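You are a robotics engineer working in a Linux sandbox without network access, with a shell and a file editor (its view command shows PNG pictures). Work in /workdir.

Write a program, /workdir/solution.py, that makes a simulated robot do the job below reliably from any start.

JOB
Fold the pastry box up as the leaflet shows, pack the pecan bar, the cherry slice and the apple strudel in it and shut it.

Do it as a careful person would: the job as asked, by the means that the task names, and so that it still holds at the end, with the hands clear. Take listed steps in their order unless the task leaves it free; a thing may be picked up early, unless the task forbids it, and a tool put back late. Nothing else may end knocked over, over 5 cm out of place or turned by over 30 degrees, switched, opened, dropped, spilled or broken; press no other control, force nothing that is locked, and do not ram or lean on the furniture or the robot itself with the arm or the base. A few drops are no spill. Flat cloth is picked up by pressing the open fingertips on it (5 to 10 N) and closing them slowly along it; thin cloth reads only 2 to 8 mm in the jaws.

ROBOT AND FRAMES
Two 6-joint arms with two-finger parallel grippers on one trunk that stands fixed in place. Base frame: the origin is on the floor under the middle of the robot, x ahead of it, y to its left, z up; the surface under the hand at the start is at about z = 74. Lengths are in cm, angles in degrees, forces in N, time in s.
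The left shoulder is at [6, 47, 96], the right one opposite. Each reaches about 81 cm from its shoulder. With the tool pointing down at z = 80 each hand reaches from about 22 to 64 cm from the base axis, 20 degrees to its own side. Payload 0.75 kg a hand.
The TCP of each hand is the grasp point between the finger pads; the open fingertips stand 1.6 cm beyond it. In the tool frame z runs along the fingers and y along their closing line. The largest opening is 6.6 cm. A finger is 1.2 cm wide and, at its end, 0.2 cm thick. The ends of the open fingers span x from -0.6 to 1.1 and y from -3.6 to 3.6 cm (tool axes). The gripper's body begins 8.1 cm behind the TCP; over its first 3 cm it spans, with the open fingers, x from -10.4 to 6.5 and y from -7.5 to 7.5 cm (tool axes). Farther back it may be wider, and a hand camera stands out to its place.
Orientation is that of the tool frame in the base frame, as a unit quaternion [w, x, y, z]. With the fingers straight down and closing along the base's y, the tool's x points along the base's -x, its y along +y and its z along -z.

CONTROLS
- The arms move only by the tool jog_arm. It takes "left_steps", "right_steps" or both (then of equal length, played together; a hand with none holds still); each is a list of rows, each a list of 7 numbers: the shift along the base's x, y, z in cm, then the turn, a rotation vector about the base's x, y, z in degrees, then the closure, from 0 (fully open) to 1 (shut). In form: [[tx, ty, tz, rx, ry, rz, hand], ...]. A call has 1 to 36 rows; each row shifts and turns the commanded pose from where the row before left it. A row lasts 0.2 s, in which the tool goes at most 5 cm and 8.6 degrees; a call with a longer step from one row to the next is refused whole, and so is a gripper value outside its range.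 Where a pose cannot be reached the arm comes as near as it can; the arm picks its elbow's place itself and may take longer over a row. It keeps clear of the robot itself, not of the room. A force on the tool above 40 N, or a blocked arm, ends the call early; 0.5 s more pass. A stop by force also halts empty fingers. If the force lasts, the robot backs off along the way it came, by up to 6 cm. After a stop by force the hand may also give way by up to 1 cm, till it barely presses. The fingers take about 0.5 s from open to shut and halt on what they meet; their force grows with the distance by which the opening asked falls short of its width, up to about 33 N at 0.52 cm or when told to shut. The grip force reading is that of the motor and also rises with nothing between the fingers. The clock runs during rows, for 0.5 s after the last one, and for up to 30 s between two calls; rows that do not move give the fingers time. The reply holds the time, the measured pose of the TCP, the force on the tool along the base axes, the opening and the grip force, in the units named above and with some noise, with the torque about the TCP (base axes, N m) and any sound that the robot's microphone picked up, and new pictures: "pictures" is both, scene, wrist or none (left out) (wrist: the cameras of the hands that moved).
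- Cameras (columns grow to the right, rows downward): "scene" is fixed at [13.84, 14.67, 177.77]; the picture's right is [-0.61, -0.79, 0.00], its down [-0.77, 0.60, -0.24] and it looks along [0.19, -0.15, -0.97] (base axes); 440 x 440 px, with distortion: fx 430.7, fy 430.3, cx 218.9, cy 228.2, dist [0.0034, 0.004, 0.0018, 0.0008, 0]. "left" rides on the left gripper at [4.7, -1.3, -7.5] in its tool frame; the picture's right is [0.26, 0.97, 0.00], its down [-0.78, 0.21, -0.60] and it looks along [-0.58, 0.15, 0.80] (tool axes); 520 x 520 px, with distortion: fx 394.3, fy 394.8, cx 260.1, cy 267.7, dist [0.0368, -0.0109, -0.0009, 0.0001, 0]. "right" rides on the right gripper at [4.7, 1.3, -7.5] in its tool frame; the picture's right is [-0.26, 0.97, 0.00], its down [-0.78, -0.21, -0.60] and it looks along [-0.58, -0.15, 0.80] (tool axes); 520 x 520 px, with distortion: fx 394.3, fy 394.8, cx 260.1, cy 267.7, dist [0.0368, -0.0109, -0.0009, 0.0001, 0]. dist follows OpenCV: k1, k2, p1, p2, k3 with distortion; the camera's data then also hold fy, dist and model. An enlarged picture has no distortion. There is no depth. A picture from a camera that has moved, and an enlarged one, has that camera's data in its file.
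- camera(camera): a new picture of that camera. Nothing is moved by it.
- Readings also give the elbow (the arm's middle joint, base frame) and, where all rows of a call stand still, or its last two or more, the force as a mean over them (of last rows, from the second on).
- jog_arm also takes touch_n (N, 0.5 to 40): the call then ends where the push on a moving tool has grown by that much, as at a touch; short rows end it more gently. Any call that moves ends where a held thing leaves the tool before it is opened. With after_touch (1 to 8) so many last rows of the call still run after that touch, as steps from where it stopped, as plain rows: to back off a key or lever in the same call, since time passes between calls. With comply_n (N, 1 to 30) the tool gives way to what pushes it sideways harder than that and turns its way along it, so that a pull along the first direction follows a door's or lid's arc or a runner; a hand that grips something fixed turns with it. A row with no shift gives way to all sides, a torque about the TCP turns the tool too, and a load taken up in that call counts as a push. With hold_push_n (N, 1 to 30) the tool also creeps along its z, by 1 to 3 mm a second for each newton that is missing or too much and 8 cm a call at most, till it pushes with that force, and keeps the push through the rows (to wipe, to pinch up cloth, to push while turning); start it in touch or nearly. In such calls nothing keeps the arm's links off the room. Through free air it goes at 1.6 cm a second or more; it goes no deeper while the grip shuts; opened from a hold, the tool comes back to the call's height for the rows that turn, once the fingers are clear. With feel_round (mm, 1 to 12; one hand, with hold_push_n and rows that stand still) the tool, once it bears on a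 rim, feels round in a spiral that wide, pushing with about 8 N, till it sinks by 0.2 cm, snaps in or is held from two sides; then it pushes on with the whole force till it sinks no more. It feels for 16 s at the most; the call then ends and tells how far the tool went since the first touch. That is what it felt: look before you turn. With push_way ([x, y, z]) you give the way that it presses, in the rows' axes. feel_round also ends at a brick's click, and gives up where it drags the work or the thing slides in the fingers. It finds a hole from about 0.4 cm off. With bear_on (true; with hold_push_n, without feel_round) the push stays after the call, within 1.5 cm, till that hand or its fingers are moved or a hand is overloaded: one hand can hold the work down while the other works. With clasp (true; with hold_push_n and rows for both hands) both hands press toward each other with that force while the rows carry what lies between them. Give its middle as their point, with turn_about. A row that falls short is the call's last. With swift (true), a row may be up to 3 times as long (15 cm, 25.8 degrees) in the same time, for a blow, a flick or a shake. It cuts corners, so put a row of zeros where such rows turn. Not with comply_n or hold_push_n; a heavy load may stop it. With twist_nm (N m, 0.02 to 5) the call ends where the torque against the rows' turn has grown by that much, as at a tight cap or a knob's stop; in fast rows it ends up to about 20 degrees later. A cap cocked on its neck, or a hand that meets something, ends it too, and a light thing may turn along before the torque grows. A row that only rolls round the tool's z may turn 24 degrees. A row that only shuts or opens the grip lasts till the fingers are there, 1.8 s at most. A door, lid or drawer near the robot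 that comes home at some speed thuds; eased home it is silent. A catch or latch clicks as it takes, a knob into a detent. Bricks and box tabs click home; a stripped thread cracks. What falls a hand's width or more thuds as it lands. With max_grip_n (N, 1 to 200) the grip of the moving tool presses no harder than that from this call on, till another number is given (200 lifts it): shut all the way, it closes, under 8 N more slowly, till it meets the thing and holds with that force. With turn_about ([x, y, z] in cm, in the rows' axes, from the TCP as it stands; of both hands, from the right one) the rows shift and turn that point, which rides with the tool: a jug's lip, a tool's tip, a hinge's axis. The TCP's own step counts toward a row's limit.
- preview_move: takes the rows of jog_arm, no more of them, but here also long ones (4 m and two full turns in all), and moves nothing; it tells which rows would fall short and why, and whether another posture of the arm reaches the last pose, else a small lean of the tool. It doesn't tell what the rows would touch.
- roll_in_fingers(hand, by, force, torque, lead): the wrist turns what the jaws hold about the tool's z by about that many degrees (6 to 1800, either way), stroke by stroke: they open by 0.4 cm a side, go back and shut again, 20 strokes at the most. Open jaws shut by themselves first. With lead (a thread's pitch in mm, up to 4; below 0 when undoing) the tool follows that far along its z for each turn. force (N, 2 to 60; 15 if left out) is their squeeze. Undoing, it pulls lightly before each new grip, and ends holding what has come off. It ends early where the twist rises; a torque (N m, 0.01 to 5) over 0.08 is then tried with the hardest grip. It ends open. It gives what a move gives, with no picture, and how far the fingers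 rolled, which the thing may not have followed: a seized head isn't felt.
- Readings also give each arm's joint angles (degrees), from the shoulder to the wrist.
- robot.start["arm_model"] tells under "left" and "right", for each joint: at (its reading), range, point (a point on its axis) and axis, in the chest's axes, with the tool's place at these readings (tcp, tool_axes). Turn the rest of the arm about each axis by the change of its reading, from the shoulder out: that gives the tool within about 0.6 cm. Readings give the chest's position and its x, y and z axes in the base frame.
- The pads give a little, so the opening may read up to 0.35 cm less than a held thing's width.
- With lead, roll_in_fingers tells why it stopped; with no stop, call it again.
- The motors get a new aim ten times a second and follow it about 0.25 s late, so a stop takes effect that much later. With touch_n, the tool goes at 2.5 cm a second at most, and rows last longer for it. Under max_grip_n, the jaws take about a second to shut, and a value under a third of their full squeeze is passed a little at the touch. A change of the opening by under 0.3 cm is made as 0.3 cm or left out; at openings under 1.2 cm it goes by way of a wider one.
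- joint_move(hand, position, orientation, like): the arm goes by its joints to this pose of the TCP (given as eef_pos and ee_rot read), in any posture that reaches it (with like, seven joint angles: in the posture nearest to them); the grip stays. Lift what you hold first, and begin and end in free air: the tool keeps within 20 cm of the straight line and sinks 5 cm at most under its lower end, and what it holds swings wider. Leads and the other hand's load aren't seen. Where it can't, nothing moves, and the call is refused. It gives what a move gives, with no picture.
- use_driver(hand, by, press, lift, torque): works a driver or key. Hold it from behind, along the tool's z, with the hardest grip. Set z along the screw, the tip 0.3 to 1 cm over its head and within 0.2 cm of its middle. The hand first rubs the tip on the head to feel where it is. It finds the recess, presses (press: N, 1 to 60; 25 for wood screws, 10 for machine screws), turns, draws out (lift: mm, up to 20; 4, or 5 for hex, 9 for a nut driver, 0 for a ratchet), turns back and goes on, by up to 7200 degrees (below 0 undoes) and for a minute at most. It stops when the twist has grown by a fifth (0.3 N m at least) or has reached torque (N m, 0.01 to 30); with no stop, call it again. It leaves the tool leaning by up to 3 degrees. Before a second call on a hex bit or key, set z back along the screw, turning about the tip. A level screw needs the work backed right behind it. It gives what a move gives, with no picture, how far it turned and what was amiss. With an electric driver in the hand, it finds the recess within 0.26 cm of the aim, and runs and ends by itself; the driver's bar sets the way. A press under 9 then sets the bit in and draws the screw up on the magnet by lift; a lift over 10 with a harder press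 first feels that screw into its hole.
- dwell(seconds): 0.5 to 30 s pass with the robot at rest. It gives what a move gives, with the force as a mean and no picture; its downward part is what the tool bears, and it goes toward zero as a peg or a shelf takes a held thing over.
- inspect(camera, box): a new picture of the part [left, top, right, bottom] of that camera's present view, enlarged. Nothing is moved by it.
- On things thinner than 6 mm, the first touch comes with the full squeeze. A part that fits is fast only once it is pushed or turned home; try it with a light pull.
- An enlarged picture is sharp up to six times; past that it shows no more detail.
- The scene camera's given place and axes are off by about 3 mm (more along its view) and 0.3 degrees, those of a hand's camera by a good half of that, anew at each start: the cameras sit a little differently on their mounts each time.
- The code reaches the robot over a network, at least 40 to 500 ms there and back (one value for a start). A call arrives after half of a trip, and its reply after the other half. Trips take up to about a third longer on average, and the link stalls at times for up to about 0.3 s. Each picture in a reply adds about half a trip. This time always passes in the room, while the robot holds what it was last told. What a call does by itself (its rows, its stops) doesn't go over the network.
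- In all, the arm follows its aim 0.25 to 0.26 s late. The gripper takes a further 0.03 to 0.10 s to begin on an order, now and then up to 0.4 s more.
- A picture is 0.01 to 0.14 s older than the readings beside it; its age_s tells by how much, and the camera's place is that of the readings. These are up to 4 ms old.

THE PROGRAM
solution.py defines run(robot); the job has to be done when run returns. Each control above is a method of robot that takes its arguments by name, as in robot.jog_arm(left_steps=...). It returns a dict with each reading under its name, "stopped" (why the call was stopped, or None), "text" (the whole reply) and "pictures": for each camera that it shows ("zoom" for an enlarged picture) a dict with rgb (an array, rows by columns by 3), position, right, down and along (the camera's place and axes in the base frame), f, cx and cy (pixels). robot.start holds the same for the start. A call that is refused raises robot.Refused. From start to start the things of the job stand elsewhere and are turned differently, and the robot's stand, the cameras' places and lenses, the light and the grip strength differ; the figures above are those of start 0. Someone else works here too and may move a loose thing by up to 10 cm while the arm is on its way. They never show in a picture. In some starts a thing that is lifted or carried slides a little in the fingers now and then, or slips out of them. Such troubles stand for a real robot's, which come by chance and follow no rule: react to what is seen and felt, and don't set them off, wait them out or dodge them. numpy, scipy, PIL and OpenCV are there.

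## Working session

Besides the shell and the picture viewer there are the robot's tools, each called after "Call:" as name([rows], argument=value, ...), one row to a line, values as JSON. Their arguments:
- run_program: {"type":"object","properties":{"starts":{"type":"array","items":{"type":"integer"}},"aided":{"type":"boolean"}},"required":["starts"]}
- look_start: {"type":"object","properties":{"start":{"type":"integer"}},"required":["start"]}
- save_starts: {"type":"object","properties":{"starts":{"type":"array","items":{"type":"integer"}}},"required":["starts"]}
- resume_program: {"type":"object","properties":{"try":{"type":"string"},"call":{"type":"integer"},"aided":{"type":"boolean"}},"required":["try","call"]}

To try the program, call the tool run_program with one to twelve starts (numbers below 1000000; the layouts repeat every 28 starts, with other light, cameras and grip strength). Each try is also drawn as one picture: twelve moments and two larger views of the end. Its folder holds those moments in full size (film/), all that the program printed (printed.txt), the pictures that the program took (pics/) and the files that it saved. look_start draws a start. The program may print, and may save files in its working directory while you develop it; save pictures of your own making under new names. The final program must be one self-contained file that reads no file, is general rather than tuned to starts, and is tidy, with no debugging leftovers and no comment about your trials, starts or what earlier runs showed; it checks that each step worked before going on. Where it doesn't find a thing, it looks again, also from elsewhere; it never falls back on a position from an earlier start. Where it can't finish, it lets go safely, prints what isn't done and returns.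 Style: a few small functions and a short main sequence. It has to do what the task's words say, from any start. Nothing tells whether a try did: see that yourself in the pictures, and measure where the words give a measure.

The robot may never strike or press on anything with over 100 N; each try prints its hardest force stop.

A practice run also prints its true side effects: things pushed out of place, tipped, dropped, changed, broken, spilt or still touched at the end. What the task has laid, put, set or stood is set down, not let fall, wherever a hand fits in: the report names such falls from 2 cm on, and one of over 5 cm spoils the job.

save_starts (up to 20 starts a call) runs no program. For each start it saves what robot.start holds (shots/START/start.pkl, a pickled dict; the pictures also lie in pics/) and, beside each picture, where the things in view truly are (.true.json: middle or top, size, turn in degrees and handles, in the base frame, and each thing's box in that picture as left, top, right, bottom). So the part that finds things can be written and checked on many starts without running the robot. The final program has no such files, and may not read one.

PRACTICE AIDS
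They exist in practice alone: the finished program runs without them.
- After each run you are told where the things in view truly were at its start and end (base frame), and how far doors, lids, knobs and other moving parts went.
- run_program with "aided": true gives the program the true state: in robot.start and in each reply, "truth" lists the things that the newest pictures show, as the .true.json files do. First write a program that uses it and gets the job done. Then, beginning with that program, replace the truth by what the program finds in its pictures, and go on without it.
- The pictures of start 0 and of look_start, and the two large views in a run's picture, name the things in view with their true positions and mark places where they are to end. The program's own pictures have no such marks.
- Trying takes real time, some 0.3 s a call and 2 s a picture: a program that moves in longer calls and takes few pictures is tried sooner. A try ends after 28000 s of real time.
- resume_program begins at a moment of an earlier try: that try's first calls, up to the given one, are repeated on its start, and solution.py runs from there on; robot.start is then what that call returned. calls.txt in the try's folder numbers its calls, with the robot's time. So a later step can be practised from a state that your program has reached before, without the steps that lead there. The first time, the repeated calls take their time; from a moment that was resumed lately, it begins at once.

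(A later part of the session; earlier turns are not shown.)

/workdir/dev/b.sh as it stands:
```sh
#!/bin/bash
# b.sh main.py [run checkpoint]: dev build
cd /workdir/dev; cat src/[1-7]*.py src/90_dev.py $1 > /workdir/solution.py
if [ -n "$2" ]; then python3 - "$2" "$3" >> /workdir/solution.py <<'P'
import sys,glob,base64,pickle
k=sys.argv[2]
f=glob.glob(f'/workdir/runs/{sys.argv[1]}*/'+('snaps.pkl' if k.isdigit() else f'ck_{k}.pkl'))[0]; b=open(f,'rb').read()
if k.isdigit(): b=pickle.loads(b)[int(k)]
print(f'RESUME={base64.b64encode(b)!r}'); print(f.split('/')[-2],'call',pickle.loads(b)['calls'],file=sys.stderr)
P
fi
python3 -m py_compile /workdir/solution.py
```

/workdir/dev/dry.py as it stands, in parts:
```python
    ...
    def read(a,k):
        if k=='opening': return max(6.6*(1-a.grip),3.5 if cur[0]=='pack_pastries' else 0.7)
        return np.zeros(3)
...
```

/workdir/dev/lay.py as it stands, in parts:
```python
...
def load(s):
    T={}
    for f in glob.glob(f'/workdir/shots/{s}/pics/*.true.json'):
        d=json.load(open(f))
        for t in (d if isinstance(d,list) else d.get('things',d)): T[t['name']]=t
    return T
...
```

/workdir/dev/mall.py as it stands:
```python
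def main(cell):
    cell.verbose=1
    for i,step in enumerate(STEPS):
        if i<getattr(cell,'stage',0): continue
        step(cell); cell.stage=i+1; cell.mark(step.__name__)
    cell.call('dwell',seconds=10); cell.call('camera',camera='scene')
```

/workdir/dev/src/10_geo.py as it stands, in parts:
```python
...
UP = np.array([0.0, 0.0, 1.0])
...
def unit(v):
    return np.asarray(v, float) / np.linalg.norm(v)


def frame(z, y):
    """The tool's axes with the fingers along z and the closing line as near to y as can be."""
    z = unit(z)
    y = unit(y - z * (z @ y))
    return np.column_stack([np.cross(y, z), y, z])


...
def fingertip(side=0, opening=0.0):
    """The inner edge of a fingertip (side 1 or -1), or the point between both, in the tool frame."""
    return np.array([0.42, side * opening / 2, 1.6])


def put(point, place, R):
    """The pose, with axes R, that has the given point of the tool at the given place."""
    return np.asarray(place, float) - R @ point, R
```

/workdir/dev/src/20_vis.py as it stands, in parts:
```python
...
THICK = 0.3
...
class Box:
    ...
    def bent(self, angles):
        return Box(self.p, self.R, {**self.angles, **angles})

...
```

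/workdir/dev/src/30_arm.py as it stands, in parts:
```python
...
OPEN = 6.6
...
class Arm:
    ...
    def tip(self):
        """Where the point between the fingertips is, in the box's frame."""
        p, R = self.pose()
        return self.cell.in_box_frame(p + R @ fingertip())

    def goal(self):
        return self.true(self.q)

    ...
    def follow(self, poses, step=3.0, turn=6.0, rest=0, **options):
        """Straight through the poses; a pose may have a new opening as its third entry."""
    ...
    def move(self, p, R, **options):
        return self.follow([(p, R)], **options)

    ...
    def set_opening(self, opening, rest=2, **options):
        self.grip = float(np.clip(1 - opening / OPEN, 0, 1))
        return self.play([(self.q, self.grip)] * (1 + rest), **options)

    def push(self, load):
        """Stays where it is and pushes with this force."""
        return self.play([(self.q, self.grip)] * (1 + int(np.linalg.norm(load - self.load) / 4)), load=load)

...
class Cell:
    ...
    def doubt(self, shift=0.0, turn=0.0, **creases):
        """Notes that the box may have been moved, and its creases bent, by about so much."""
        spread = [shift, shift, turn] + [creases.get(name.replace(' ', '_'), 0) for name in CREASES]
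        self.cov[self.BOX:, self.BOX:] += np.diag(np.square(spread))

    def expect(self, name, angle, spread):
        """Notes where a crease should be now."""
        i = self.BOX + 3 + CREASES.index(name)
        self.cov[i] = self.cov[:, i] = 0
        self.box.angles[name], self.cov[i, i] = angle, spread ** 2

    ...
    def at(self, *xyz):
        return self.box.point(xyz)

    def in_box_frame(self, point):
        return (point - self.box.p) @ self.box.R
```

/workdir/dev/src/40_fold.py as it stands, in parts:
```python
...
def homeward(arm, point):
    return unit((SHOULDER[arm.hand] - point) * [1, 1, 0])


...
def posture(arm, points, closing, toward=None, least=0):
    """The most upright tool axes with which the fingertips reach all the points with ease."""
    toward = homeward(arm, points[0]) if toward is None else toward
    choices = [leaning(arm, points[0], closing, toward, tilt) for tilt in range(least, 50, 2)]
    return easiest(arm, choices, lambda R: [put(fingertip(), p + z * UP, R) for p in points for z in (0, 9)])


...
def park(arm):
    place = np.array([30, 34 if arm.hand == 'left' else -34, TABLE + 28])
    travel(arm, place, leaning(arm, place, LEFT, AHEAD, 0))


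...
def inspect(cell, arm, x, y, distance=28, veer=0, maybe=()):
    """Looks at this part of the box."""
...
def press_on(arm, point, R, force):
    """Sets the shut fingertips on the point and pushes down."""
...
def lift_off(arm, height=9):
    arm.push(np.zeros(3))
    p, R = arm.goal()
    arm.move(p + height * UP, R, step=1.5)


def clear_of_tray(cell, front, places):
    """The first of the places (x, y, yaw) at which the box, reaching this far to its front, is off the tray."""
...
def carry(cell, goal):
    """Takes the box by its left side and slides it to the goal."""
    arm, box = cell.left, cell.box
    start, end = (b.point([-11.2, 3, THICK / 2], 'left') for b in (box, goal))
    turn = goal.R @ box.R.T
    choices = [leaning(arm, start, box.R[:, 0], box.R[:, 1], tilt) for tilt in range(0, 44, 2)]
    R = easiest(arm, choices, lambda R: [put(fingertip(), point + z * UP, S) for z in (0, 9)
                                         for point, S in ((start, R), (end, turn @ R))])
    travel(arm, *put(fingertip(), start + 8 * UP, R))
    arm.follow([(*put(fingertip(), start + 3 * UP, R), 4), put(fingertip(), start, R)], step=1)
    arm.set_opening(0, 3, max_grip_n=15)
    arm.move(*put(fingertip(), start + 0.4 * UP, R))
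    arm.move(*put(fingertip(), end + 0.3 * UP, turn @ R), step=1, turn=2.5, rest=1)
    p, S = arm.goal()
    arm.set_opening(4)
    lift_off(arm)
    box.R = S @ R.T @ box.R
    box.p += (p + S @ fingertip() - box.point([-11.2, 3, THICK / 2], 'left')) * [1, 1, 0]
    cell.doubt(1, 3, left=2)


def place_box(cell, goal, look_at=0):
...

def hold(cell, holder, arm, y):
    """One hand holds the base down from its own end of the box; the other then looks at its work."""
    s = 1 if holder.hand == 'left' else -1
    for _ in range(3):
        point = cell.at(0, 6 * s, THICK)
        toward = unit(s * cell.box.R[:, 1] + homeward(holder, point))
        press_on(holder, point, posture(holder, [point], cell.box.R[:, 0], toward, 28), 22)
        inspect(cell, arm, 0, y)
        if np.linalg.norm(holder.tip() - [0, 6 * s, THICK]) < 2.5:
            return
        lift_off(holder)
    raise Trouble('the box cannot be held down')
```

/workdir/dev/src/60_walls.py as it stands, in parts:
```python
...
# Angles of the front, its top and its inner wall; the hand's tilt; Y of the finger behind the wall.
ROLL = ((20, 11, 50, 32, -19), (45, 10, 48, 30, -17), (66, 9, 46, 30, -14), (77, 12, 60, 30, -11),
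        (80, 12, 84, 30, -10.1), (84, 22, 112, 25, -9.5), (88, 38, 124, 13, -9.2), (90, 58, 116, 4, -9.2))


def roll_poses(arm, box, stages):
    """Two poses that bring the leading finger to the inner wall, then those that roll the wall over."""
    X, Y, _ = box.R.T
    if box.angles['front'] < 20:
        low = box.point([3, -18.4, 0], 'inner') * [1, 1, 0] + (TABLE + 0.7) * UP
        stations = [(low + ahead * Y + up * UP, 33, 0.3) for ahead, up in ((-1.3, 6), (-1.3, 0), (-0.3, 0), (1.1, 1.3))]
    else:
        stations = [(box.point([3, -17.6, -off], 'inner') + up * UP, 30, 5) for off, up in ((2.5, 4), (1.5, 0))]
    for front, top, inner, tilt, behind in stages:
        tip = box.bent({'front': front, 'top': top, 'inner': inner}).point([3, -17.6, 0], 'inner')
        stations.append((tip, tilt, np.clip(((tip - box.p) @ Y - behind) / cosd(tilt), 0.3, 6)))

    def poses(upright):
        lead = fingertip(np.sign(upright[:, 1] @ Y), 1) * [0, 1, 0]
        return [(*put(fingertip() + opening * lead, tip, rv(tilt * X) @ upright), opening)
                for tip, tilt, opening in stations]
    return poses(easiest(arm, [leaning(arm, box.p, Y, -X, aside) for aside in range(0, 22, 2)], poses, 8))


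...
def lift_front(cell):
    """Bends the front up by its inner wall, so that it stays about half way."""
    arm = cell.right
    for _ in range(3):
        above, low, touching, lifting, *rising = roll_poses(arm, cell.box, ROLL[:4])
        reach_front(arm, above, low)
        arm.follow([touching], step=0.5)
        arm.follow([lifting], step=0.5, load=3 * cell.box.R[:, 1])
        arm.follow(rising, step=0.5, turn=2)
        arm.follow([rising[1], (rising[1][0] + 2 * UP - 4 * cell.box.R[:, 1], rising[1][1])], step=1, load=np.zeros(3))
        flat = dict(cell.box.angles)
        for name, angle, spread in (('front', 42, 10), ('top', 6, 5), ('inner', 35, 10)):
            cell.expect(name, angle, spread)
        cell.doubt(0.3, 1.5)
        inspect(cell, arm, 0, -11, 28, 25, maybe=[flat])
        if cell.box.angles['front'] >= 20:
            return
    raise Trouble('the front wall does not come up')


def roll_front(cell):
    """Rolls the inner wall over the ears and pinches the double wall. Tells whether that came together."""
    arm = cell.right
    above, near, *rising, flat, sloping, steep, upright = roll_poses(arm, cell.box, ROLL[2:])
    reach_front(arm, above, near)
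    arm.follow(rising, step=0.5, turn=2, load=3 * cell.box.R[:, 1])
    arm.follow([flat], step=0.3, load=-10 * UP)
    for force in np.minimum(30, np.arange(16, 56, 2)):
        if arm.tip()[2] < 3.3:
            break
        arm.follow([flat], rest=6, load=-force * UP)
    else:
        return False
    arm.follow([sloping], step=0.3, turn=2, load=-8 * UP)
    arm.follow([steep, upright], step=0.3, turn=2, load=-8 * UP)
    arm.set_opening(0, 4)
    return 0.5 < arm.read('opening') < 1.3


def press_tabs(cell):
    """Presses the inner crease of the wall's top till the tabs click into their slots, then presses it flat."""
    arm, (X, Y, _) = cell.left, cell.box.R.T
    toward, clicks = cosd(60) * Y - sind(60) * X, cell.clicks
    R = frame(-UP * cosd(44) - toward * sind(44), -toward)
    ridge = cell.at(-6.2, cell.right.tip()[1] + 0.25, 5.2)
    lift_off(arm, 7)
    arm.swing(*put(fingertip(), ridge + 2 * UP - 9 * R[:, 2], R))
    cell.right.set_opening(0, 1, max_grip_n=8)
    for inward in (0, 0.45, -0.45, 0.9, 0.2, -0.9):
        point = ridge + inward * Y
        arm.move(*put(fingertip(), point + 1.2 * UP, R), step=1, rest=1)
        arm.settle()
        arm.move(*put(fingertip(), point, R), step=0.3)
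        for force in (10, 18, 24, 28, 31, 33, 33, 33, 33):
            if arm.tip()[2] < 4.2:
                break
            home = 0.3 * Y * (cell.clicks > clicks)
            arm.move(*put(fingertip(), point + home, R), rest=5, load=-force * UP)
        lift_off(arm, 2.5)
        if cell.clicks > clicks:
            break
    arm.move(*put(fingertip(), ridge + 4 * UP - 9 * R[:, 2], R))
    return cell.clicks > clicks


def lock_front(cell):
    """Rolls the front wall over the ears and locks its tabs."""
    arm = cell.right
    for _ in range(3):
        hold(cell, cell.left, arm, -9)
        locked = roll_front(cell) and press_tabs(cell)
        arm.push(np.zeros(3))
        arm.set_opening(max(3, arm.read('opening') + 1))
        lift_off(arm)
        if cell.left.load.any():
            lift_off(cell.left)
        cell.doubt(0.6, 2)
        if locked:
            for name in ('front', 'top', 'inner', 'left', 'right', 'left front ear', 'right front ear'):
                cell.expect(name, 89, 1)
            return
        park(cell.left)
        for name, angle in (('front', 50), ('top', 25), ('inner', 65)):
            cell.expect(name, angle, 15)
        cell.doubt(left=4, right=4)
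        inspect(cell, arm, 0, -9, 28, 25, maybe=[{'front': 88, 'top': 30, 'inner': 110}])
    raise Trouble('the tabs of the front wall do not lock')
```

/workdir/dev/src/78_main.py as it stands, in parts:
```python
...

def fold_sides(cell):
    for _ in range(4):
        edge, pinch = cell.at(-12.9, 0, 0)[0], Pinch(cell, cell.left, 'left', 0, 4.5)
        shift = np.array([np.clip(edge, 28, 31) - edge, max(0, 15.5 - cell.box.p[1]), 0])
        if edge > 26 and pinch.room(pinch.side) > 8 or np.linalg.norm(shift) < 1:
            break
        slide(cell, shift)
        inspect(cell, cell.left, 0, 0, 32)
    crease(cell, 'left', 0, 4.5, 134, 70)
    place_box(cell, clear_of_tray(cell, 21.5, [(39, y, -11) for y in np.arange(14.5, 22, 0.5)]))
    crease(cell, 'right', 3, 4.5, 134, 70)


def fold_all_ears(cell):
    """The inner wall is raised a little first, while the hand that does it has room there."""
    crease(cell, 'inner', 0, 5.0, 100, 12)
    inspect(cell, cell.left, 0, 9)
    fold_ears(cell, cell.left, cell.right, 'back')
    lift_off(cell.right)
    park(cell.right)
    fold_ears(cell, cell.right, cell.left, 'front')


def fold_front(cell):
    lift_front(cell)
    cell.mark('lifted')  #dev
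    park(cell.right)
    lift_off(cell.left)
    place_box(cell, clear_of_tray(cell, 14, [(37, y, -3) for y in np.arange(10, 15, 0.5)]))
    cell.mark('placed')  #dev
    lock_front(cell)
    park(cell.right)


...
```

```bash
cd /workdir/runs; awk '/==== lifted/,0' 074_start2/log.txt | cut -c1-170 | sed -n 1,125p
```

```text
==== lifted call 323 t=620.1 front=40.3 inner=21.0 left=73.9 LFE=93.5 LBE=93.1 right=73.9 RFE=94.1 RBE=93.4 @38.0,18.1,-9
324r -0.6,-52.5,26.3 e-0.3,0.4,-0.1 F6,5,2 w6.60/0   
325l 0.3,5.9,0.5 e0.6,0.3,0.2 F-2,2,9 w0.17/0   
326l -0.1,5.3,9.5 e0.3,-0.3,0.2 F0,0,-5 w0.20/0   
327l -0.1,5.3,12.7 e0.2,-0.3,0.3 F-0,-1,-6 w0.20/0   
328l -9.4,2.5,12.3 e-0.2,-0.5,-0.1 F-5,4,-1 w0.20/0   
329l -9.3,2.4,10.8 e-0.1,-0.5,-0.0 F1,-1,3 w0.20/0   
330l -9.4,2.6,2.8 e-0.2,-0.4,-0.0 F1,-0,4 w4.00/0   
331l -9.4,2.7,2.7 e-0.2,-0.3,-0.2 F-3,2,2 w0.21/19  left=89.2 @37.1,18.3,-8 
332l -9.5,2.7,3.1 e-0.2,-0.3,-0.2 F2,-1,-6 w0.21/19  left=88.7 z74.4 tilt1 
333l -9.3,-6.7,3.0 e-0.1,-0.4,-0.1 F-5,6,2 w0.21/19   @36.1,9.9,-2 z74.3 tilt1 
334l -9.3,-6.8,3.0 e-0.1,-0.5,-0.1 F-3,4,2 w4.00/0  left=75.3 
335l -9.3,-6.8,3.0 e-0.1,-0.5,-0.1 F-5,4,3 w4.00/0   
336l -9.5,-6.8,12.2 e-0.2,-0.4,0.0 F1,-1,-4 w4.00/0   
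337l -3.2,2.7,21.3 e-0.3,-0.5,-0.2 F-8,9,-3 w4.00/0   
338l -3.2,2.7,21.3 e-0.2,-0.5,-0.2 F-4,4,-0 w6.60/0   
339   look24 q=0.58 201 [99, 200, 201, 200] step [-0.   0.   0.8 -0.8 -0.1  0. ] err [ 0.1  0.1 -0.2] front=39±2(40) top=3±5(2) inner=22±5(21)
==== placed call 339 t=655.5 front=39.7 inner=20.9 left=75.3 LFE=93.5 LBE=93.1 right=73.7 RFE=94.0 RBE=93.3 @36.1,9.9,-2
340l 0.2,5.6,10.4 e0.3,-0.4,0.9 F6,-4,-4 w6.60/0   
341l 0.3,5.8,9.8 e0.3,-0.2,0.3 F7,-4,-3 w6.60/0   
342l 0.2,5.9,8.5 e0.2,-0.1,0.2 F0,-0,4 w6.60/0   
343l 0.0,5.9,8.2 e0.0,-0.1,-0.1 F0,1,1 w0.20/0   
344l 0.1,6.0,1.2 e0.1,0.0,-0.1 F-4,3,4 w0.20/0   
345l 0.4,5.8,0.6 e0.4,-0.2,0.3 F-5,5,9 w0.20/1   
346l 0.5,5.7,0.6 e0.5,-0.3,0.3 F-2,0,20 w0.13/0   
347r -3.4,-13.8,18.6 e-0.5,0.2,-0.4 F-6,-14,-4 w6.60/0   
348   look25 q=0.50 207 [206, 207, 207, 204] step [ 0.  -0.1 -0.   0.2 -0.   0. ] err [ 0.1  0.4 -0.2] top=3±4(2) inner=22±5(21)
349r 2.7,-18.8,9.4 e-0.3,0.2,-0.2 F8,8,-4 w6.60/0   
350r 2.8,-18.8,8.1 e-0.2,0.2,-0.1 F1,1,3 w6.60/0   
351r 2.8,-18.8,8.1 e-0.2,0.2,-0.2 F-1,-1,2 w5.01/0   
352r 2.9,-18.1,4.6 e-0.1,0.0,-0.1 F-5,-6,4 w5.01/0   
353r 2.9,-9.0,6.1 e-0.1,-0.0,0.1 F-8,-11,2 w4.73/0  front=94.4 top=7.7 inner=30.2 LFE=106.9 RFE=105.3 
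354r 2.9,-7.9,4.8 e-0.1,0.2,0.2 F-7,-12,16 w4.51/1  front=94.9 top=17.2 inner=54.5 left=74.2 LFE=109.3 right=74.5 RFE=107.3 
355r 2.9,-7.9,4.6 e-0.1,0.3,0.0 F1,-0,17 w4.54/3  top=19.5 inner=56.5 left=75.1 LFE=110.8 right=75.5 RFE=109.7 
356r 2.9,-7.9,4.4 e-0.1,0.2,-0.1 F-2,-3,17 w4.59/4  inner=60.0 left=76.1 LFE=111.4 right=76.3 RFE=110.5 
357r 2.9,-7.9,4.2 e-0.1,0.2,-0.3 F0,-0,17 w4.60/4  front=94.5 inner=64.6 left=77.4 LFE=111.9 right=77.6 RFE=111.1 
358r 2.9,-7.9,4.1 e-0.1,0.2,-0.4 F-2,-2,17 w4.60/5  front=94.2 inner=68.1 left=78.6 right=78.6 
359r 2.9,-8.0,4.0 e-0.1,0.2,-0.5 F1,2,19 w4.62/5  front=93.9 inner=70.4 left=79.4 right=79.4 
360r 2.9,-8.0,4.0 e-0.1,0.1,-0.6 F-4,-5,20 w4.64/6  front=93.6 top=19.8 inner=71.7 left=80.0 right=79.9 
361r 2.9,-8.0,3.9 e-0.1,0.1,-0.6 F0,-0,22 w4.63/5  front=93.3 inner=73.7 left=80.9 right=80.8 
362r 2.9,-8.1,3.8 e-0.1,0.1,-0.7 F2,2,23 w4.63/4  front=93.0 top=20.6 inner=75.1 left=81.8 right=81.7 
363r 2.9,-8.1,3.8 e-0.1,0.0,-0.8 F3,4,22 w4.62/5  front=92.6 inner=77.2 left=82.7 LFE=111.5 right=82.6 RFE=110.5 
364r 2.9,-8.2,3.7 e-0.1,-0.0,-0.8 F0,1,22 w4.63/5  front=92.2 inner=79.3 left=83.6 LFE=111.0 right=83.4 RFE=110.0 
365r 2.9,-8.2,3.6 e-0.1,-0.1,-0.9 F1,2,22 w4.62/5  front=91.9 inner=81.5 left=84.4 LFE=110.4 right=84.2 RFE=109.3 
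366r 2.9,-8.3,3.5 e-0.1,-0.1,-1.0 F1,1,21 w4.62/5  front=91.6 inner=83.8 left=85.3 LFE=109.6 right=85.0 RFE=108.6 
367r 2.9,-8.3,3.4 e-0.1,-0.2,-1.1 F1,1,21 w4.62/5  front=91.3 inner=86.0 left=86.1 LFE=108.8 right=85.8 RFE=107.8 
368r 2.9,-8.3,3.4 e-0.1,-0.2,-1.2 F3,2,20 w4.63/5  inner=88.7 left=87.1 LFE=108.1 right=86.7 RFE=107.0 
369r 2.6,-9.1,1.6 e-0.3,-1.0,-2.9 F4,6,7 w4.56/4  front=90.2 top=25.1 inner=124.7 left=86.2 LFE=89.7 right=86.2 RFE=89.7 
370r 2.4,-8.2,1.6 e-0.5,-0.2,-0.9 F-4,-4,4 w3.45/2  top=20.6 
371r 2.4,-8.4,1.2 e-0.6,0.1,-0.3 F-8,-12,9 w1.48/6  front=90.5 top=46.3 inner=122.5 left=87.1 LFE=89.9 right=87.1 RFE=89.9 
372r 2.4,-8.6,1.1 e-0.5,-0.1,-0.5 F-4,-4,10 w0.85/33  top=57.5 inner=121.7 left=87.5 right=87.5 
373l 0.4,5.7,0.6 e0.5,-0.3,0.3 F-1,2,9 w0.23/1  top=58.4 inner=120.9 
374l 0.1,6.0,7.4 e0.2,-0.1,0.1 F1,-1,-6 w0.20/0  top=60.2 inner=119.3 z74.3 tilt1 
375l -9.4,-2.4,11.8 e2.6,2.6,-1.5 F4,-9,-3 w0.20/0  top=61.3 inner=118.3 z74.5 tilt2 
376l -12.0,-5.5,13.7 e-0.4,-0.2,0.1 F2,-8,-4 w0.20/0   z74.5 tilt2 
377r 2.5,-8.6,1.0 e-0.5,-0.1,-0.5 F-3,-2,10 w0.88/9   z74.3 tilt1 
378l -6.6,-8.5,6.7 e-0.3,-0.2,0.3 F-3,6,5 w0.20/0   z74.3 tilt1 
379l -6.5,-8.5,6.7 e-0.3,-0.2,0.3 F-3,5,5 w0.20/0   z74.3 tilt1  left hand out of reach, approached as far as the arm can: row 1 (row 1: the arm would meet the robot's bo
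380l -6.5,-8.6,6.7 e-0.3,-0.2,1.5 F-1,6,4 w0.20/0   z74.3 tilt1  left hand out of reach, approached as far as the arm can: row 1 (row 1: the arm would meet the robot's bo
381l -6.5,-8.6,6.7 e-0.3,-0.2,1.5 F-2,6,5 w0.20/0   z74.3 tilt1  left hand out of reach, approached as far as the arm can: row 1 (row 1: the arm would meet the robot's bo
382l -6.5,-8.6,6.7 e-0.3,-0.2,1.5 F-2,6,4 w0.20/0   z74.3 tilt1  left hand out of reach, approached as far as the arm can: row 1 (row 1: the arm would meet the robot's bo
383l -6.5,-8.6,6.7 e-0.3,-0.2,1.5 F-1,5,4 w0.20/0   z74.3 tilt1  left hand out of reach, approached as far as the arm can: row 1 (row 1: the arm would meet the robot's bo
384l -6.5,-8.6,6.7 e-0.3,-0.2,1.5 F-1,5,4 w0.20/0   z74.3 tilt1  left hand out of reach, approached as far as the arm can: row 1 (row 1: the arm would meet the robot's bo
385l -6.5,-8.6,6.7 e-0.3,-0.3,1.5 F-1,5,4 w0.20/0   z74.3 tilt1  left hand out of reach, approached as far as the arm can: row 1 (row 1: the arm would meet the robot's bo
386l -6.5,-8.6,6.7 e-0.3,-0.3,1.5 F-2,5,4 w0.20/0   z74.3 tilt1  left hand out of reach, approached as far as the arm can: row 1 (row 1: the arm would meet the robot's bo
387l -6.5,-8.7,6.7 e-0.3,-0.3,1.5 F-1,5,3 w0.20/0   z74.3 tilt1  left hand out of reach, approached as far as the arm can: row 1 (row 1: the arm would meet the robot's bo
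388l -6.5,-8.7,6.7 e-0.3,-0.3,1.5 F-1,5,3 w0.20/0   z74.3 tilt1  left hand out of reach, approached as far as the arm can: row 1 (row 1: the arm would meet the robot's bo
389l -6.5,-8.7,6.7 e-0.3,-0.3,1.5 F-1,4,4 w0.20/0   z74.3 tilt1  left hand out of reach, approached as far as the arm can: row 1 (row 1: the arm would meet the robot's bo
390l -6.5,-8.7,6.6 e-0.0,-0.0,-0.0 F-1,4,3 w0.20/0   z74.3 tilt1 
391l -6.6,-8.5,8.6 e-0.1,0.2,-0.6 F1,-1,-6 w0.20/0   z74.3 tilt1 
392l -6.5,-8.1,6.7 e-0.3,-0.2,0.4 F0,-2,3 w0.20/0   z74.3 tilt1  left hand out of reach, approached as far as the arm can: row 3 (row 3: the arm would meet the robot's bo
393l -6.5,-8.1,6.7 e-0.3,-0.1,1.5 F-0,-1,2 w0.20/0   z74.3 tilt1  left hand out of reach, approached as far as the arm can: row 1 (row 1: the arm would meet the robot's b
394l -6.5,-8.1,6.7 e-0.3,-0.1,1.5 F-0,-1,3 w0.20/0   z74.3 tilt1  left hand out of reach, approached as far as the arm can: row 1 (row 1: the arm would meet the robot's b
395l -6.5,-8.1,6.7 e-0.3,-0.1,1.5 F0,-0,3 w0.20/0   z74.3 tilt1  left hand out of reach, approached as far as the arm can: row 1 (row 1: the arm would meet the robot's bo
396l -6.5,-8.1,6.7 e-0.3,-0.1,1.5 F-0,-0,3 w0.20/0   z74.3 tilt1  left hand out of reach, approached as far as the arm can: row 1 (row 1: the arm would meet the robot's b
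397l -6.5,-8.0,6.7 e-0.3,-0.1,1.5 F-1,0,2 w0.20/0   z74.3 tilt1  left hand out of reach, approached as far as the arm can: row 1 (row 1: the arm would meet the robot's bo
398l -6.5,-8.0,6.7 e-0.3,-0.1,1.5 F-1,1,3 w0.20/0   z74.3 tilt1  left hand out of reach, approached as far as the arm can: row 1 (row 1: the arm would meet the robot's bo
399l -6.5,-8.0,6.6 e-0.3,-0.1,1.5 F0,1,4 w0.20/0   z74.3 tilt1  left hand out of reach, approached as far as the arm can: row 1 (row 1: the arm would meet the robot's bod
400l -6.5,-8.0,6.6 e-0.3,-0.1,1.5 F-1,-0,4 w0.20/0   z74.3 tilt1  left hand out of reach, approached as far as the arm can: row 1 (row 1: the arm would meet the robot's b
401l -6.5,-8.0,6.6 e-0.3,-0.1,1.5 F-0,1,3 w0.20/0   z74.3 tilt1  left hand out of reach, approached as far as the arm can: row 1 (row 1: the arm would meet the robot's bo
402l -6.5,-8.0,6.6 e-0.3,-0.1,1.4 F-0,0,3 w0.20/0   z74.3 tilt1  left hand out of reach, approached as far as the arm can: row 1 (row 1: the arm would meet the robot's bo
403l -6.5,-8.0,6.6 e0.0,0.0,0.0 F-2,0,3 w0.20/0   z74.3 tilt1 
404l -6.6,-7.7,8.6 e-0.0,0.3,-0.5 F2,-1,-6 w0.20/0   z74.3 tilt1 
405l -6.3,-8.5,6.5 e-0.1,0.3,0.1 F-2,6,5 w0.20/0   z74.3 tilt1  left hand out of reach, approached as far as the arm can: row 3 (row 3: the arm would meet the robot's bod
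406l -6.2,-8.6,6.4 e-0.0,0.2,1.2 F-2,7,4 w0.20/0   z74.3 tilt1  left hand out of reach, approached as far as the arm can: row 1 (row 1: the arm would meet the robot's bod
407l -6.2,-8.6,6.5 e-0.0,0.2,1.3 F-1,5,5 w0.20/0   z74.3 tilt1  left hand out of reach, approached as far as the arm can: row 1 (row 1: the arm would meet the robot's bod
408l -6.2,-8.6,6.5 e-0.0,0.2,1.3 F-2,5,4 w0.20/0   z74.3 tilt1  left hand out of reach, approached as far as the arm can: row 1 (row 1: the arm would meet the robot's bod
409l -6.2,-8.6,6.5 e-0.0,0.2,1.3 F-1,5,3 w0.20/0   z74.3 tilt1  left hand out of reach, approached as far as the arm can: row 1 (row 1: the arm would meet the robot's bod
410l -6.2,-8.6,6.5 e0.0,0.2,1.3 F-2,5,4 w0.20/0   z74.3 tilt1  left hand out of reach, approached as far as the arm can: row 1 (row 1: the arm would meet the robot's body
411l -6.2,-8.6,6.4 e0.0,0.2,1.2 F-1,6,3 w0.20/0   z74.3 tilt1  left hand out of reach, approached as far as the arm can: row 1 (row 1: the arm would meet the robot's body
412l -6.2,-8.6,6.4 e0.0,0.2,1.2 F-1,4,5 w0.20/0   z74.3 tilt1  left hand out of reach, approached as far as the arm can: row 1 (row 1: the arm would meet the robot's body
413l -6.2,-8.6,6.4 e0.0,0.2,1.2 F-0,5,3 w0.20/0   z74.3 tilt1  left hand out of reach, approached as far as the arm can: row 1 (row 1: the arm would meet the robot's body
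414l -6.2,-8.6,6.4 e0.0,0.2,1.2 F-1,4,3 w0.20/0   z74.3 tilt1  left hand out of reach, approached as far as the arm can: row 1 (row 1: the arm would meet the robot's body
415l -6.2,-8.6,6.4 e0.0,0.2,1.2 F-1,4,3 w0.20/0   z74.3 tilt1  left hand out of reach, approached as far as the arm can: row 1 (row 1: the arm would meet the robot's body
416l -6.2,-8.7,6.4 e0.0,-0.0,-0.0 F-0,3,2 w0.20/0   z74.3 tilt1 
417l -6.2,-8.5,8.4 e-0.0,0.2,-0.5 F1,-2,-6 w0.20/0   z74.3 tilt1 
418l -6.4,-7.7,6.7 e-0.2,-0.3,0.3 F-0,-1,3 w0.20/0   z74.3 tilt1  left hand out of reach, approached as far as the arm can: row 3 (row 3: the arm would meet the robot's b
419l -6.4,-7.7,6.7 e-0.2,-0.3,1.5 F0,-1,4 w0.20/0   z74.3 tilt1  left hand out of reach, approached as far as the arm can: row 1 (row 1: the arm would meet the robot's bo
420l -6.4,-7.7,6.7 e-0.2,-0.2,1.5 F-0,-1,2 w0.20/0   z74.3 tilt1  left hand out of reach, approached as far as the arm can: row 1 (row 1: the arm would meet the robot's b
421l -6.4,-7.7,6.6 e-0.2,-0.2,1.5 F0,-2,3 w0.20/0   z74.3 tilt1  left hand out of reach, approached as far as the arm can: row 1 (row 1: the arm would meet the robot's bo
422l -6.4,-7.7,6.6 e-0.2,-0.2,1.4 F-0,-0,3 w0.20/0   z74.3 tilt1  left hand out of reach, approached as far as the arm can: row 1 (row 1: the arm would meet the robot's b
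423l -6.4,-7.6,6.6 e-0.2,-0.2,1.4 F-1,-1,2 w0.20/0   z74.3 tilt1  left hand out of reach, approached as far as the arm can: row 1 (row 1: the arm would meet the robot's b
424l -6.4,-7.6,6.6 e-0.2,-0.2,1.4 F0,0,2 w0.20/0   z74.3 tilt1  left hand out of reach, approached as far as the arm can: row 1 (row 1: the arm would meet the robot's bod
425l -6.4,-7.6,6.6 e-0.2,-0.2,1.4 F1,-1,3 w0.20/0   z74.3 tilt1  left hand out of reach, approached as far as the arm can: row 1 (row 1: the arm would meet the robot's bo
426l -6.4,-7.6,6.6 e-0.2,-0.2,1.4 F-0,-1,3 w0.20/0   z74.3 tilt1  left hand out of reach, approached as far as the arm can: row 1 (row 1: the arm would meet the robot's b
427l -6.4,-7.6,6.6 e-0.2,-0.2,1.4 F1,-1,4 w0.20/0   z74.3 tilt1  left hand out of reach, approached as far as the arm can: row 1 (row 1: the arm would meet the robot's bo
428l -6.4,-7.6,6.6 e-0.2,-0.2,1.4 F1,-0,3 w0.20/0   z74.3 tilt1  left hand out of reach, approached as far as the arm can: row 1 (row 1: the arm would meet the robot's bo
429l -6.4,-7.6,6.5 e0.0,0.0,-0.0 F0,-1,3 w0.20/0   z74.3 tilt1 
430l -6.5,-7.4,8.5 e-0.1,0.2,-0.5 F1,-3,-5 w0.20/0   z74.3 tilt1 
431l -6.3,-7.9,6.5 e-0.1,0.2,0.1 F-3,5,4 w0.20/0   z74.3 tilt1  left hand out of reach, approached as far as the arm can: row 3 (row 3: the arm would meet the robot's bod
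432l -6.3,-8.0,6.5 e-0.1,0.2,1.3 F-1,4,5 w0.20/0   z74.3 tilt1  left hand out of reach, approached as far as the arm can: row 1 (row 1: the arm would meet the robot's bod
433l -6.3,-8.0,6.5 e-0.1,0.2,1.3 F-1,4,4 w0.20/0   z74.3 tilt1  left hand out of reach, approached as far as the arm can: row 1 (row 1: the arm would meet the robot's bod
434l -6.3,-8.0,6.5 e-0.1,0.2,1.3 F-2,5,4 w0.20/0   z74.3 tilt1  left hand out of reach, approached as far as the arm can: row 1 (row 1: the arm would meet the robot's bod
435l -6.3,-8.0,6.5 e-0.1,0.2,1.3 F-1,4,3 w0.20/0   z74.3 tilt1  left hand out of reach, approached as far as the arm can: row 1 (row 1: the arm would meet the robot's bod
436l -6.3,-8.0,6.5 e-0.1,0.2,1.3 F-2,4,4 w0.20/0   z74.3 tilt1  left hand out of reach, approached as far as the arm can: row 1 (row 1: the arm would meet the robot's bod
437l -6.3,-8.0,6.5 e-0.1,0.2,1.3 F-2,4,4 w0.20/0   z74.3 tilt1  left hand out of reach, approached as far as the arm can: row 1 (row 1: the arm would meet the robot's bod
438l -6.3,-8.0,6.5 e-0.1,0.2,1.3 F-2,3,4 w0.20/0   z74.3 tilt1  left hand out of reach, approached as far as the arm can: row 1 (row 1: the arm would meet the robot's bod
439l -6.3,-8.0,6.5 e-0.1,0.1,1.3 F-1,3,3 w0.20/0   z74.3 tilt1  left hand out of reach, approached as far as the arm can: row 1 (row 1: the arm would meet the robot's bod
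440l -6.3,-8.0,6.5 e-0.1,0.1,1.3 F-1,2,3 w0.20/0   z74.3 tilt1  left hand out of reach, approached as far as the arm can: row 1 (row 1: the arm would meet the robot's bod
441l -6.3,-8.0,6.5 e-0.1,0.1,1.3 F-1,3,3 w0.20/0   z74.3 tilt1  left hand out of reach, approached as far as the arm can: row 1 (row 1: the arm would meet the robot's bod
442l -6.3,-8.0,6.5 e0.0,0.0,0.0 F-1,3,3 w0.20/0   z74.3 tilt1 
443l -6.2,-7.9,8.3 e0.1,0.1,-0.7 F0,1,-6 w0.20/0   z74.3 tilt1 
444l -6.0,-8.9,6.4 e0.2,0.4,-0.0 F-2,5,5 w0.20/0   z74.3 tilt1  left hand out of reach, approached as far as the arm can: row 3 (row 3: the arm would meet the robot's bod
445l -6.0,-8.9,6.4 e0.2,0.3,1.2 F-0,5,3 w0.20/0   z74.3 tilt1  left hand out of reach, approached as far as the arm can: row 1 (row 1: the arm would meet the robot's body
446l -6.0,-8.9,6.4 e0.2,0.3,1.2 F-2,5,2 w0.20/0   z74.3 tilt1  left hand out of reach, approached as far as the arm can: row 1 (row 1: the arm would meet the robot's body
```

```bash
cd /workdir/dev; python3 - <<'E'
import re
def sub(f,a,b):
    s=open(f).read(); assert s.count(a)==1,(f,a,s.count(a)); open(f,'w').write(s.replace(a,b))
f='src/40_fold.py'
sub(f,"""    arm, box = cell.left, cell.box
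    start, end = (b.point([-11.2, 3, THICK / 2], 'left') for b in (box, goal))
""","""    arm, box, held = cell.left, cell.box, [-11.2, 3, THICK / 2]
    start, end = box.point(held, 'left'), goal.bent({'left': 88}).point(held, 'left')
""")
sub(f,"box.point([-11.2, 3, THICK / 2], 'left')) * [1, 1, 0]","box.bent({'left': 88}).point(held, 'left')) * [1, 1, 0]")
sub(f,'''def hold(cell, holder, arm, y):
    """One hand holds the base down from its own end of the box; the other then looks at its work."""
    s = 1 if holder.hand == 'left' else -1
    for _ in range(3):
        point = cell.at(0, 6 * s, THICK)
        toward = unit(s * cell.box.R[:, 1] + homeward(holder, point))
        press_on(holder, point, posture(holder, [point], cell.box.R[:, 0], toward, 28), 22)
        inspect(cell, arm, 0, y)
        if np.linalg.norm(holder.tip() - [0, 6 * s, THICK]) < 2.5:
''','''def pin(cell, holder):
    """Holds the base down, from the hand's own end of the box. Gives the place, in the box's frame."""
    s = 1 if holder.hand == 'left' else -1
    point = cell.at(0, 6 * s, THICK)
    toward = unit(s * cell.box.R[:, 1] + homeward(holder, point))
    press_on(holder, point, posture(holder, [point], cell.box.R[:, 0], toward, 28), 22)
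    return cell.in_box_frame(point)


def hold(cell, holder, arm, y):
    """One hand holds the base down; the other then looks at its work."""
    for _ in range(3):
        place = pin(cell, holder)
        inspect(cell, arm, 0, y)
        if np.linalg.norm(holder.tip() - place) < 2.5:
''')
f='src/60_walls.py'
sub(f,"""ROLL = ((20, 11, 50, 32, -19), (45, 10, 48, 30, -17), (66, 9, 46, 30, -14), (77, 12, 60, 30, -11),
        (80, 12, 84, 30, -10.1), (84, 22, 112, 25, -9.5), (88, 38, 124, 13, -9.2), (90, 58, 116, 4, -9.2))
""","""LIFT = ((20, 11, 50, 32, -19), (45, 10, 48, 30, -17), (66, 9, 46, 30, -14), (77, 12, 60, 30, -11))
ROLL = ((60, 5, 22, 30, -16), (76, 6, 26, 30, -13), (84, 8, 38, 30, -11.3), (84, 10, 58, 30, -10.5),
        (83, 12, 84, 30, -10.1), (84, 22, 112, 25, -9.5), (88, 38, 124, 13, -9.2), (90, 58, 116, 4, -9.2))
""")
sub(f,"range(0, 22, 2)], poses, 8))","range(0, 28, 2)], poses, 8))")
sub(f,"roll_poses(arm, cell.box, ROLL[:4])","roll_poses(arm, cell.box, LIFT)")
sub(f,"roll_poses(arm, cell.box, ROLL[2:])","roll_poses(arm, cell.box, ROLL)")
sub(f,"""    arm.follow(rising, step=0.5, turn=2, load=3 * cell.box.R[:, 1])
    arm.follow([flat], step=0.3, load=-10 * UP)
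""","""    for pose in rising:
        arm.follow([pose], step=0.5, turn=2)
    arm.follow([flat], step=0.3, load=-10 * UP)
""")
sub(f,"""            arm.move(*put(fingertip(), point + home, R), rest=5, load=-force * UP)
""","""            if not arm.move(*put(fingertip(), point + home, R), rest=5, load=-force * UP):
                break
""")
sub(f,"""        locked = roll_front(cell) and press_tabs(cell)
        arm.push(np.zeros(3))
        arm.set_opening(max(3, arm.read('opening') + 1))
        lift_off(arm)
        if cell.left.load.any():
            lift_off(cell.left)
        cell.doubt(0.6, 2)
        if locked:
            for name in ('front', 'top', 'inner', 'left', 'right', 'left front ear', 'right front ear'):
                cell.expect(name, 89, 1)
            return
        park(cell.left)
""","""        if roll_front(cell) and press_tabs(cell):
            arm.push(np.zeros(3))
            arm.set_opening(3)
            lift_off(arm)
            cell.doubt(0.6, 2)
            for name in ('front', 'top', 'inner', 'left', 'right', 'left front ear', 'right front ear'):
                cell.expect(name, 89, 1)
            return
        if not cell.left.load.any():
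            pin(cell, cell.left)
        arm.push(np.zeros(3))
        (p, R), wider = arm.goal(), OPEN - arm.read('opening')
        arm.follow([(p + wider / 2 * cell.box.R[:, 1] + UP, R, OPEN)], step=0.4)
        lift_off(arm)
        lift_off(cell.left)
        park(cell.left)
        cell.doubt(0.6, 2)
""")
f='src/78_main.py'
sub(f,"""    place_box(cell, clear_of_tray(cell, 21.5, [(39, y, -11) for y in np.arange(14.5, 22, 0.5)]))
""","""    place_box(cell, between_the_hands(cell))
""")
sub(f,"""def fold_sides(cell):
""","""def between_the_hands(cell):
    return clear_of_tray(cell, 21.5, [(39, y, -11) for y in np.arange(14.5, 22, 0.5)])


def fold_sides(cell):
""")
sub(f,"""    inspect(cell, cell.left, 0, 9)
""","""    place_box(cell, between_the_hands(cell))
    inspect(cell, cell.left, 0, 9)
""")
sub(f,"[(37, y, -3) for","[(38.6, y, 0) for")
E
python3 dry.py 2>&1 | cut -c1-200; ./b.sh mall.py 074_start2/ lifted 2>&1; ls /workdir/runs/074_start2/*.pkl
```

```text
0 (39,14.5,-11|5.5) (39,10.0,0|7.6) (42,4.0,0|4.2)  
1 (39,16.0,-11|3.7) (39,10.0,0|5.2) (42,4.5,-1|2.7)  
2 (39,14.5,-11|7.3) (39,10.0,0|10.6) (42,4.0,0|8.7)  
3 (39,14.5,-11|17.5) (39,10.0,0|17.7) (42,4.0,0|13.6)  
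4 (39,14.5,-11|11.6) (39,10.0,0|14.5) (42,4.0,0|11.5)  
5 (39,14.5,-11|17.2) (39,10.0,0|19.4) (42,4.0,0|16.0)  
6 (39,16.5,-11|4.7) (39,10.0,0|5.2) (42,5.0,-2|2.6)  
7 (39,14.5,-11|7.1) (39,10.0,0|12.0) (42,4.0,0|8.0) lee:take_pastry=5.1 
8 (39,14.5,-11|3.0) (39,10.0,0|4.7) (42,4.0,0|2.8)  
9 (39,14.5,-11|5.7) (39,10.0,0|7.4) (42,4.0,0|6.1)  
10 (39,14.5,-11|14.2) (39,10.0,0|15.2) (42,4.0,0|13.9)  
11 (39,14.5,-11|6.4) (39,10.0,0|8.3) (42,4.0,0|6.4)  
12 (39,19.5,-11|2.1) (39,12.5,0|1.7) (42,9.0,-10|2.6) lee:creaseright wing=3.7 lee:fold_earinner=5.0 tray:lift_front=0.5 
13 (39,19.5,-11|1.8) (39,13.0,0|2.1) (42,9.0,-10|2.4) lee:creaseright wing=3.7 lee:fold_earinner=5.0 
14 (39,14.5,-11|3.7) (39,10.0,0|5.6) (42,4.0,0|3.5)  
15 (39,14.5,-11|8.3) (39,10.0,0|9.7) (42,4.0,0|6.0)  
16 (39,14.5,-11|9.9) (39,10.0,0|11.3) (42,4.0,0|7.3)  
17 (39,14.5,-11|11.9) (39,10.0,0|15.0) (42,4.0,0|11.2)  
18 (39,14.5,-11|6.5) (39,10.0,0|8.8) (42,4.0,0|5.4)  
19 (39,20.5,-11|0.7) (39,13.5,0|1.7) (42,9.5,-11|2.4) lee:creaseright wing=2.9 lee:fold_earinner=3.4 tray:lift_front=-0.2 
20 (39,14.5,-11|11.9) (39,10.0,0|13.9) (42,4.0,0|11.8)  
21 (39,14.5,-11|3.3) (39,10.0,0|5.2) (42,4.0,0|2.9)  
22 (39,14.5,-11|5.9) (39,10.0,0|6.8) (42,4.0,0|4.5)  
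23 (39,14.5,-11|10.0) (39,10.0,0|11.7) (42,4.0,0|10.0)  
24 (39,14.5,-11|8.5) (39,10.0,0|9.8) (42,4.0,0|6.0)  
25 (39,15.5,-11|3.7) (39,10.0,0|5.8) (42,4.0,0|3.0)  
26 (39,14.5,-11|11.0) (39,10.0,0|12.2) (42,4.0,0|9.9)  
27 (39,14.5,-11|23.9) (39,10.0,0|25.1) (42,4.0,0|23.7)  
Traceback (most recent call last):
  File "<stdin>", line 3, in <module>
IndexError: list index out of range
/workdir/runs/074_start2/ck_fold_all_ears.pkl
/workdir/runs/074_start2/ck_fold_sides.pkl
/workdir/runs/074_start2/ck_get_bearings.pkl
/workdir/runs/074_start2/ck_lifted.pkl
/workdir/runs/074_start2/ck_placed.pkl
/workdir/runs/074_start2/replies.pkl
/workdir/runs/074_start2/snaps.pkl
```

```bash
cd /workdir/dev; sed -i "s|f=glob.glob(f'/workdir/runs/{sys.argv\[1\]}\*/'+('snaps.pkl' if k.isdigit() else f'ck_{k}.pkl'))\[0\]|f=sorted(glob.glob(f'/workdir/runs/{sys.argv[1]}*/'+('snaps.pkl' if k.isdigit() else f'ck_{k}.pkl')),key=len)[0]|" b.sh; grep -n sorted b.sh; ./b.sh mall.py
```

```text
7:f=sorted(glob.glob(f'/workdir/runs/{sys.argv[1]}*/'+('snaps.pkl' if k.isdigit() else f'ck_{k}.pkl')),key=len)[0]; b=open(f,'rb').read()
```

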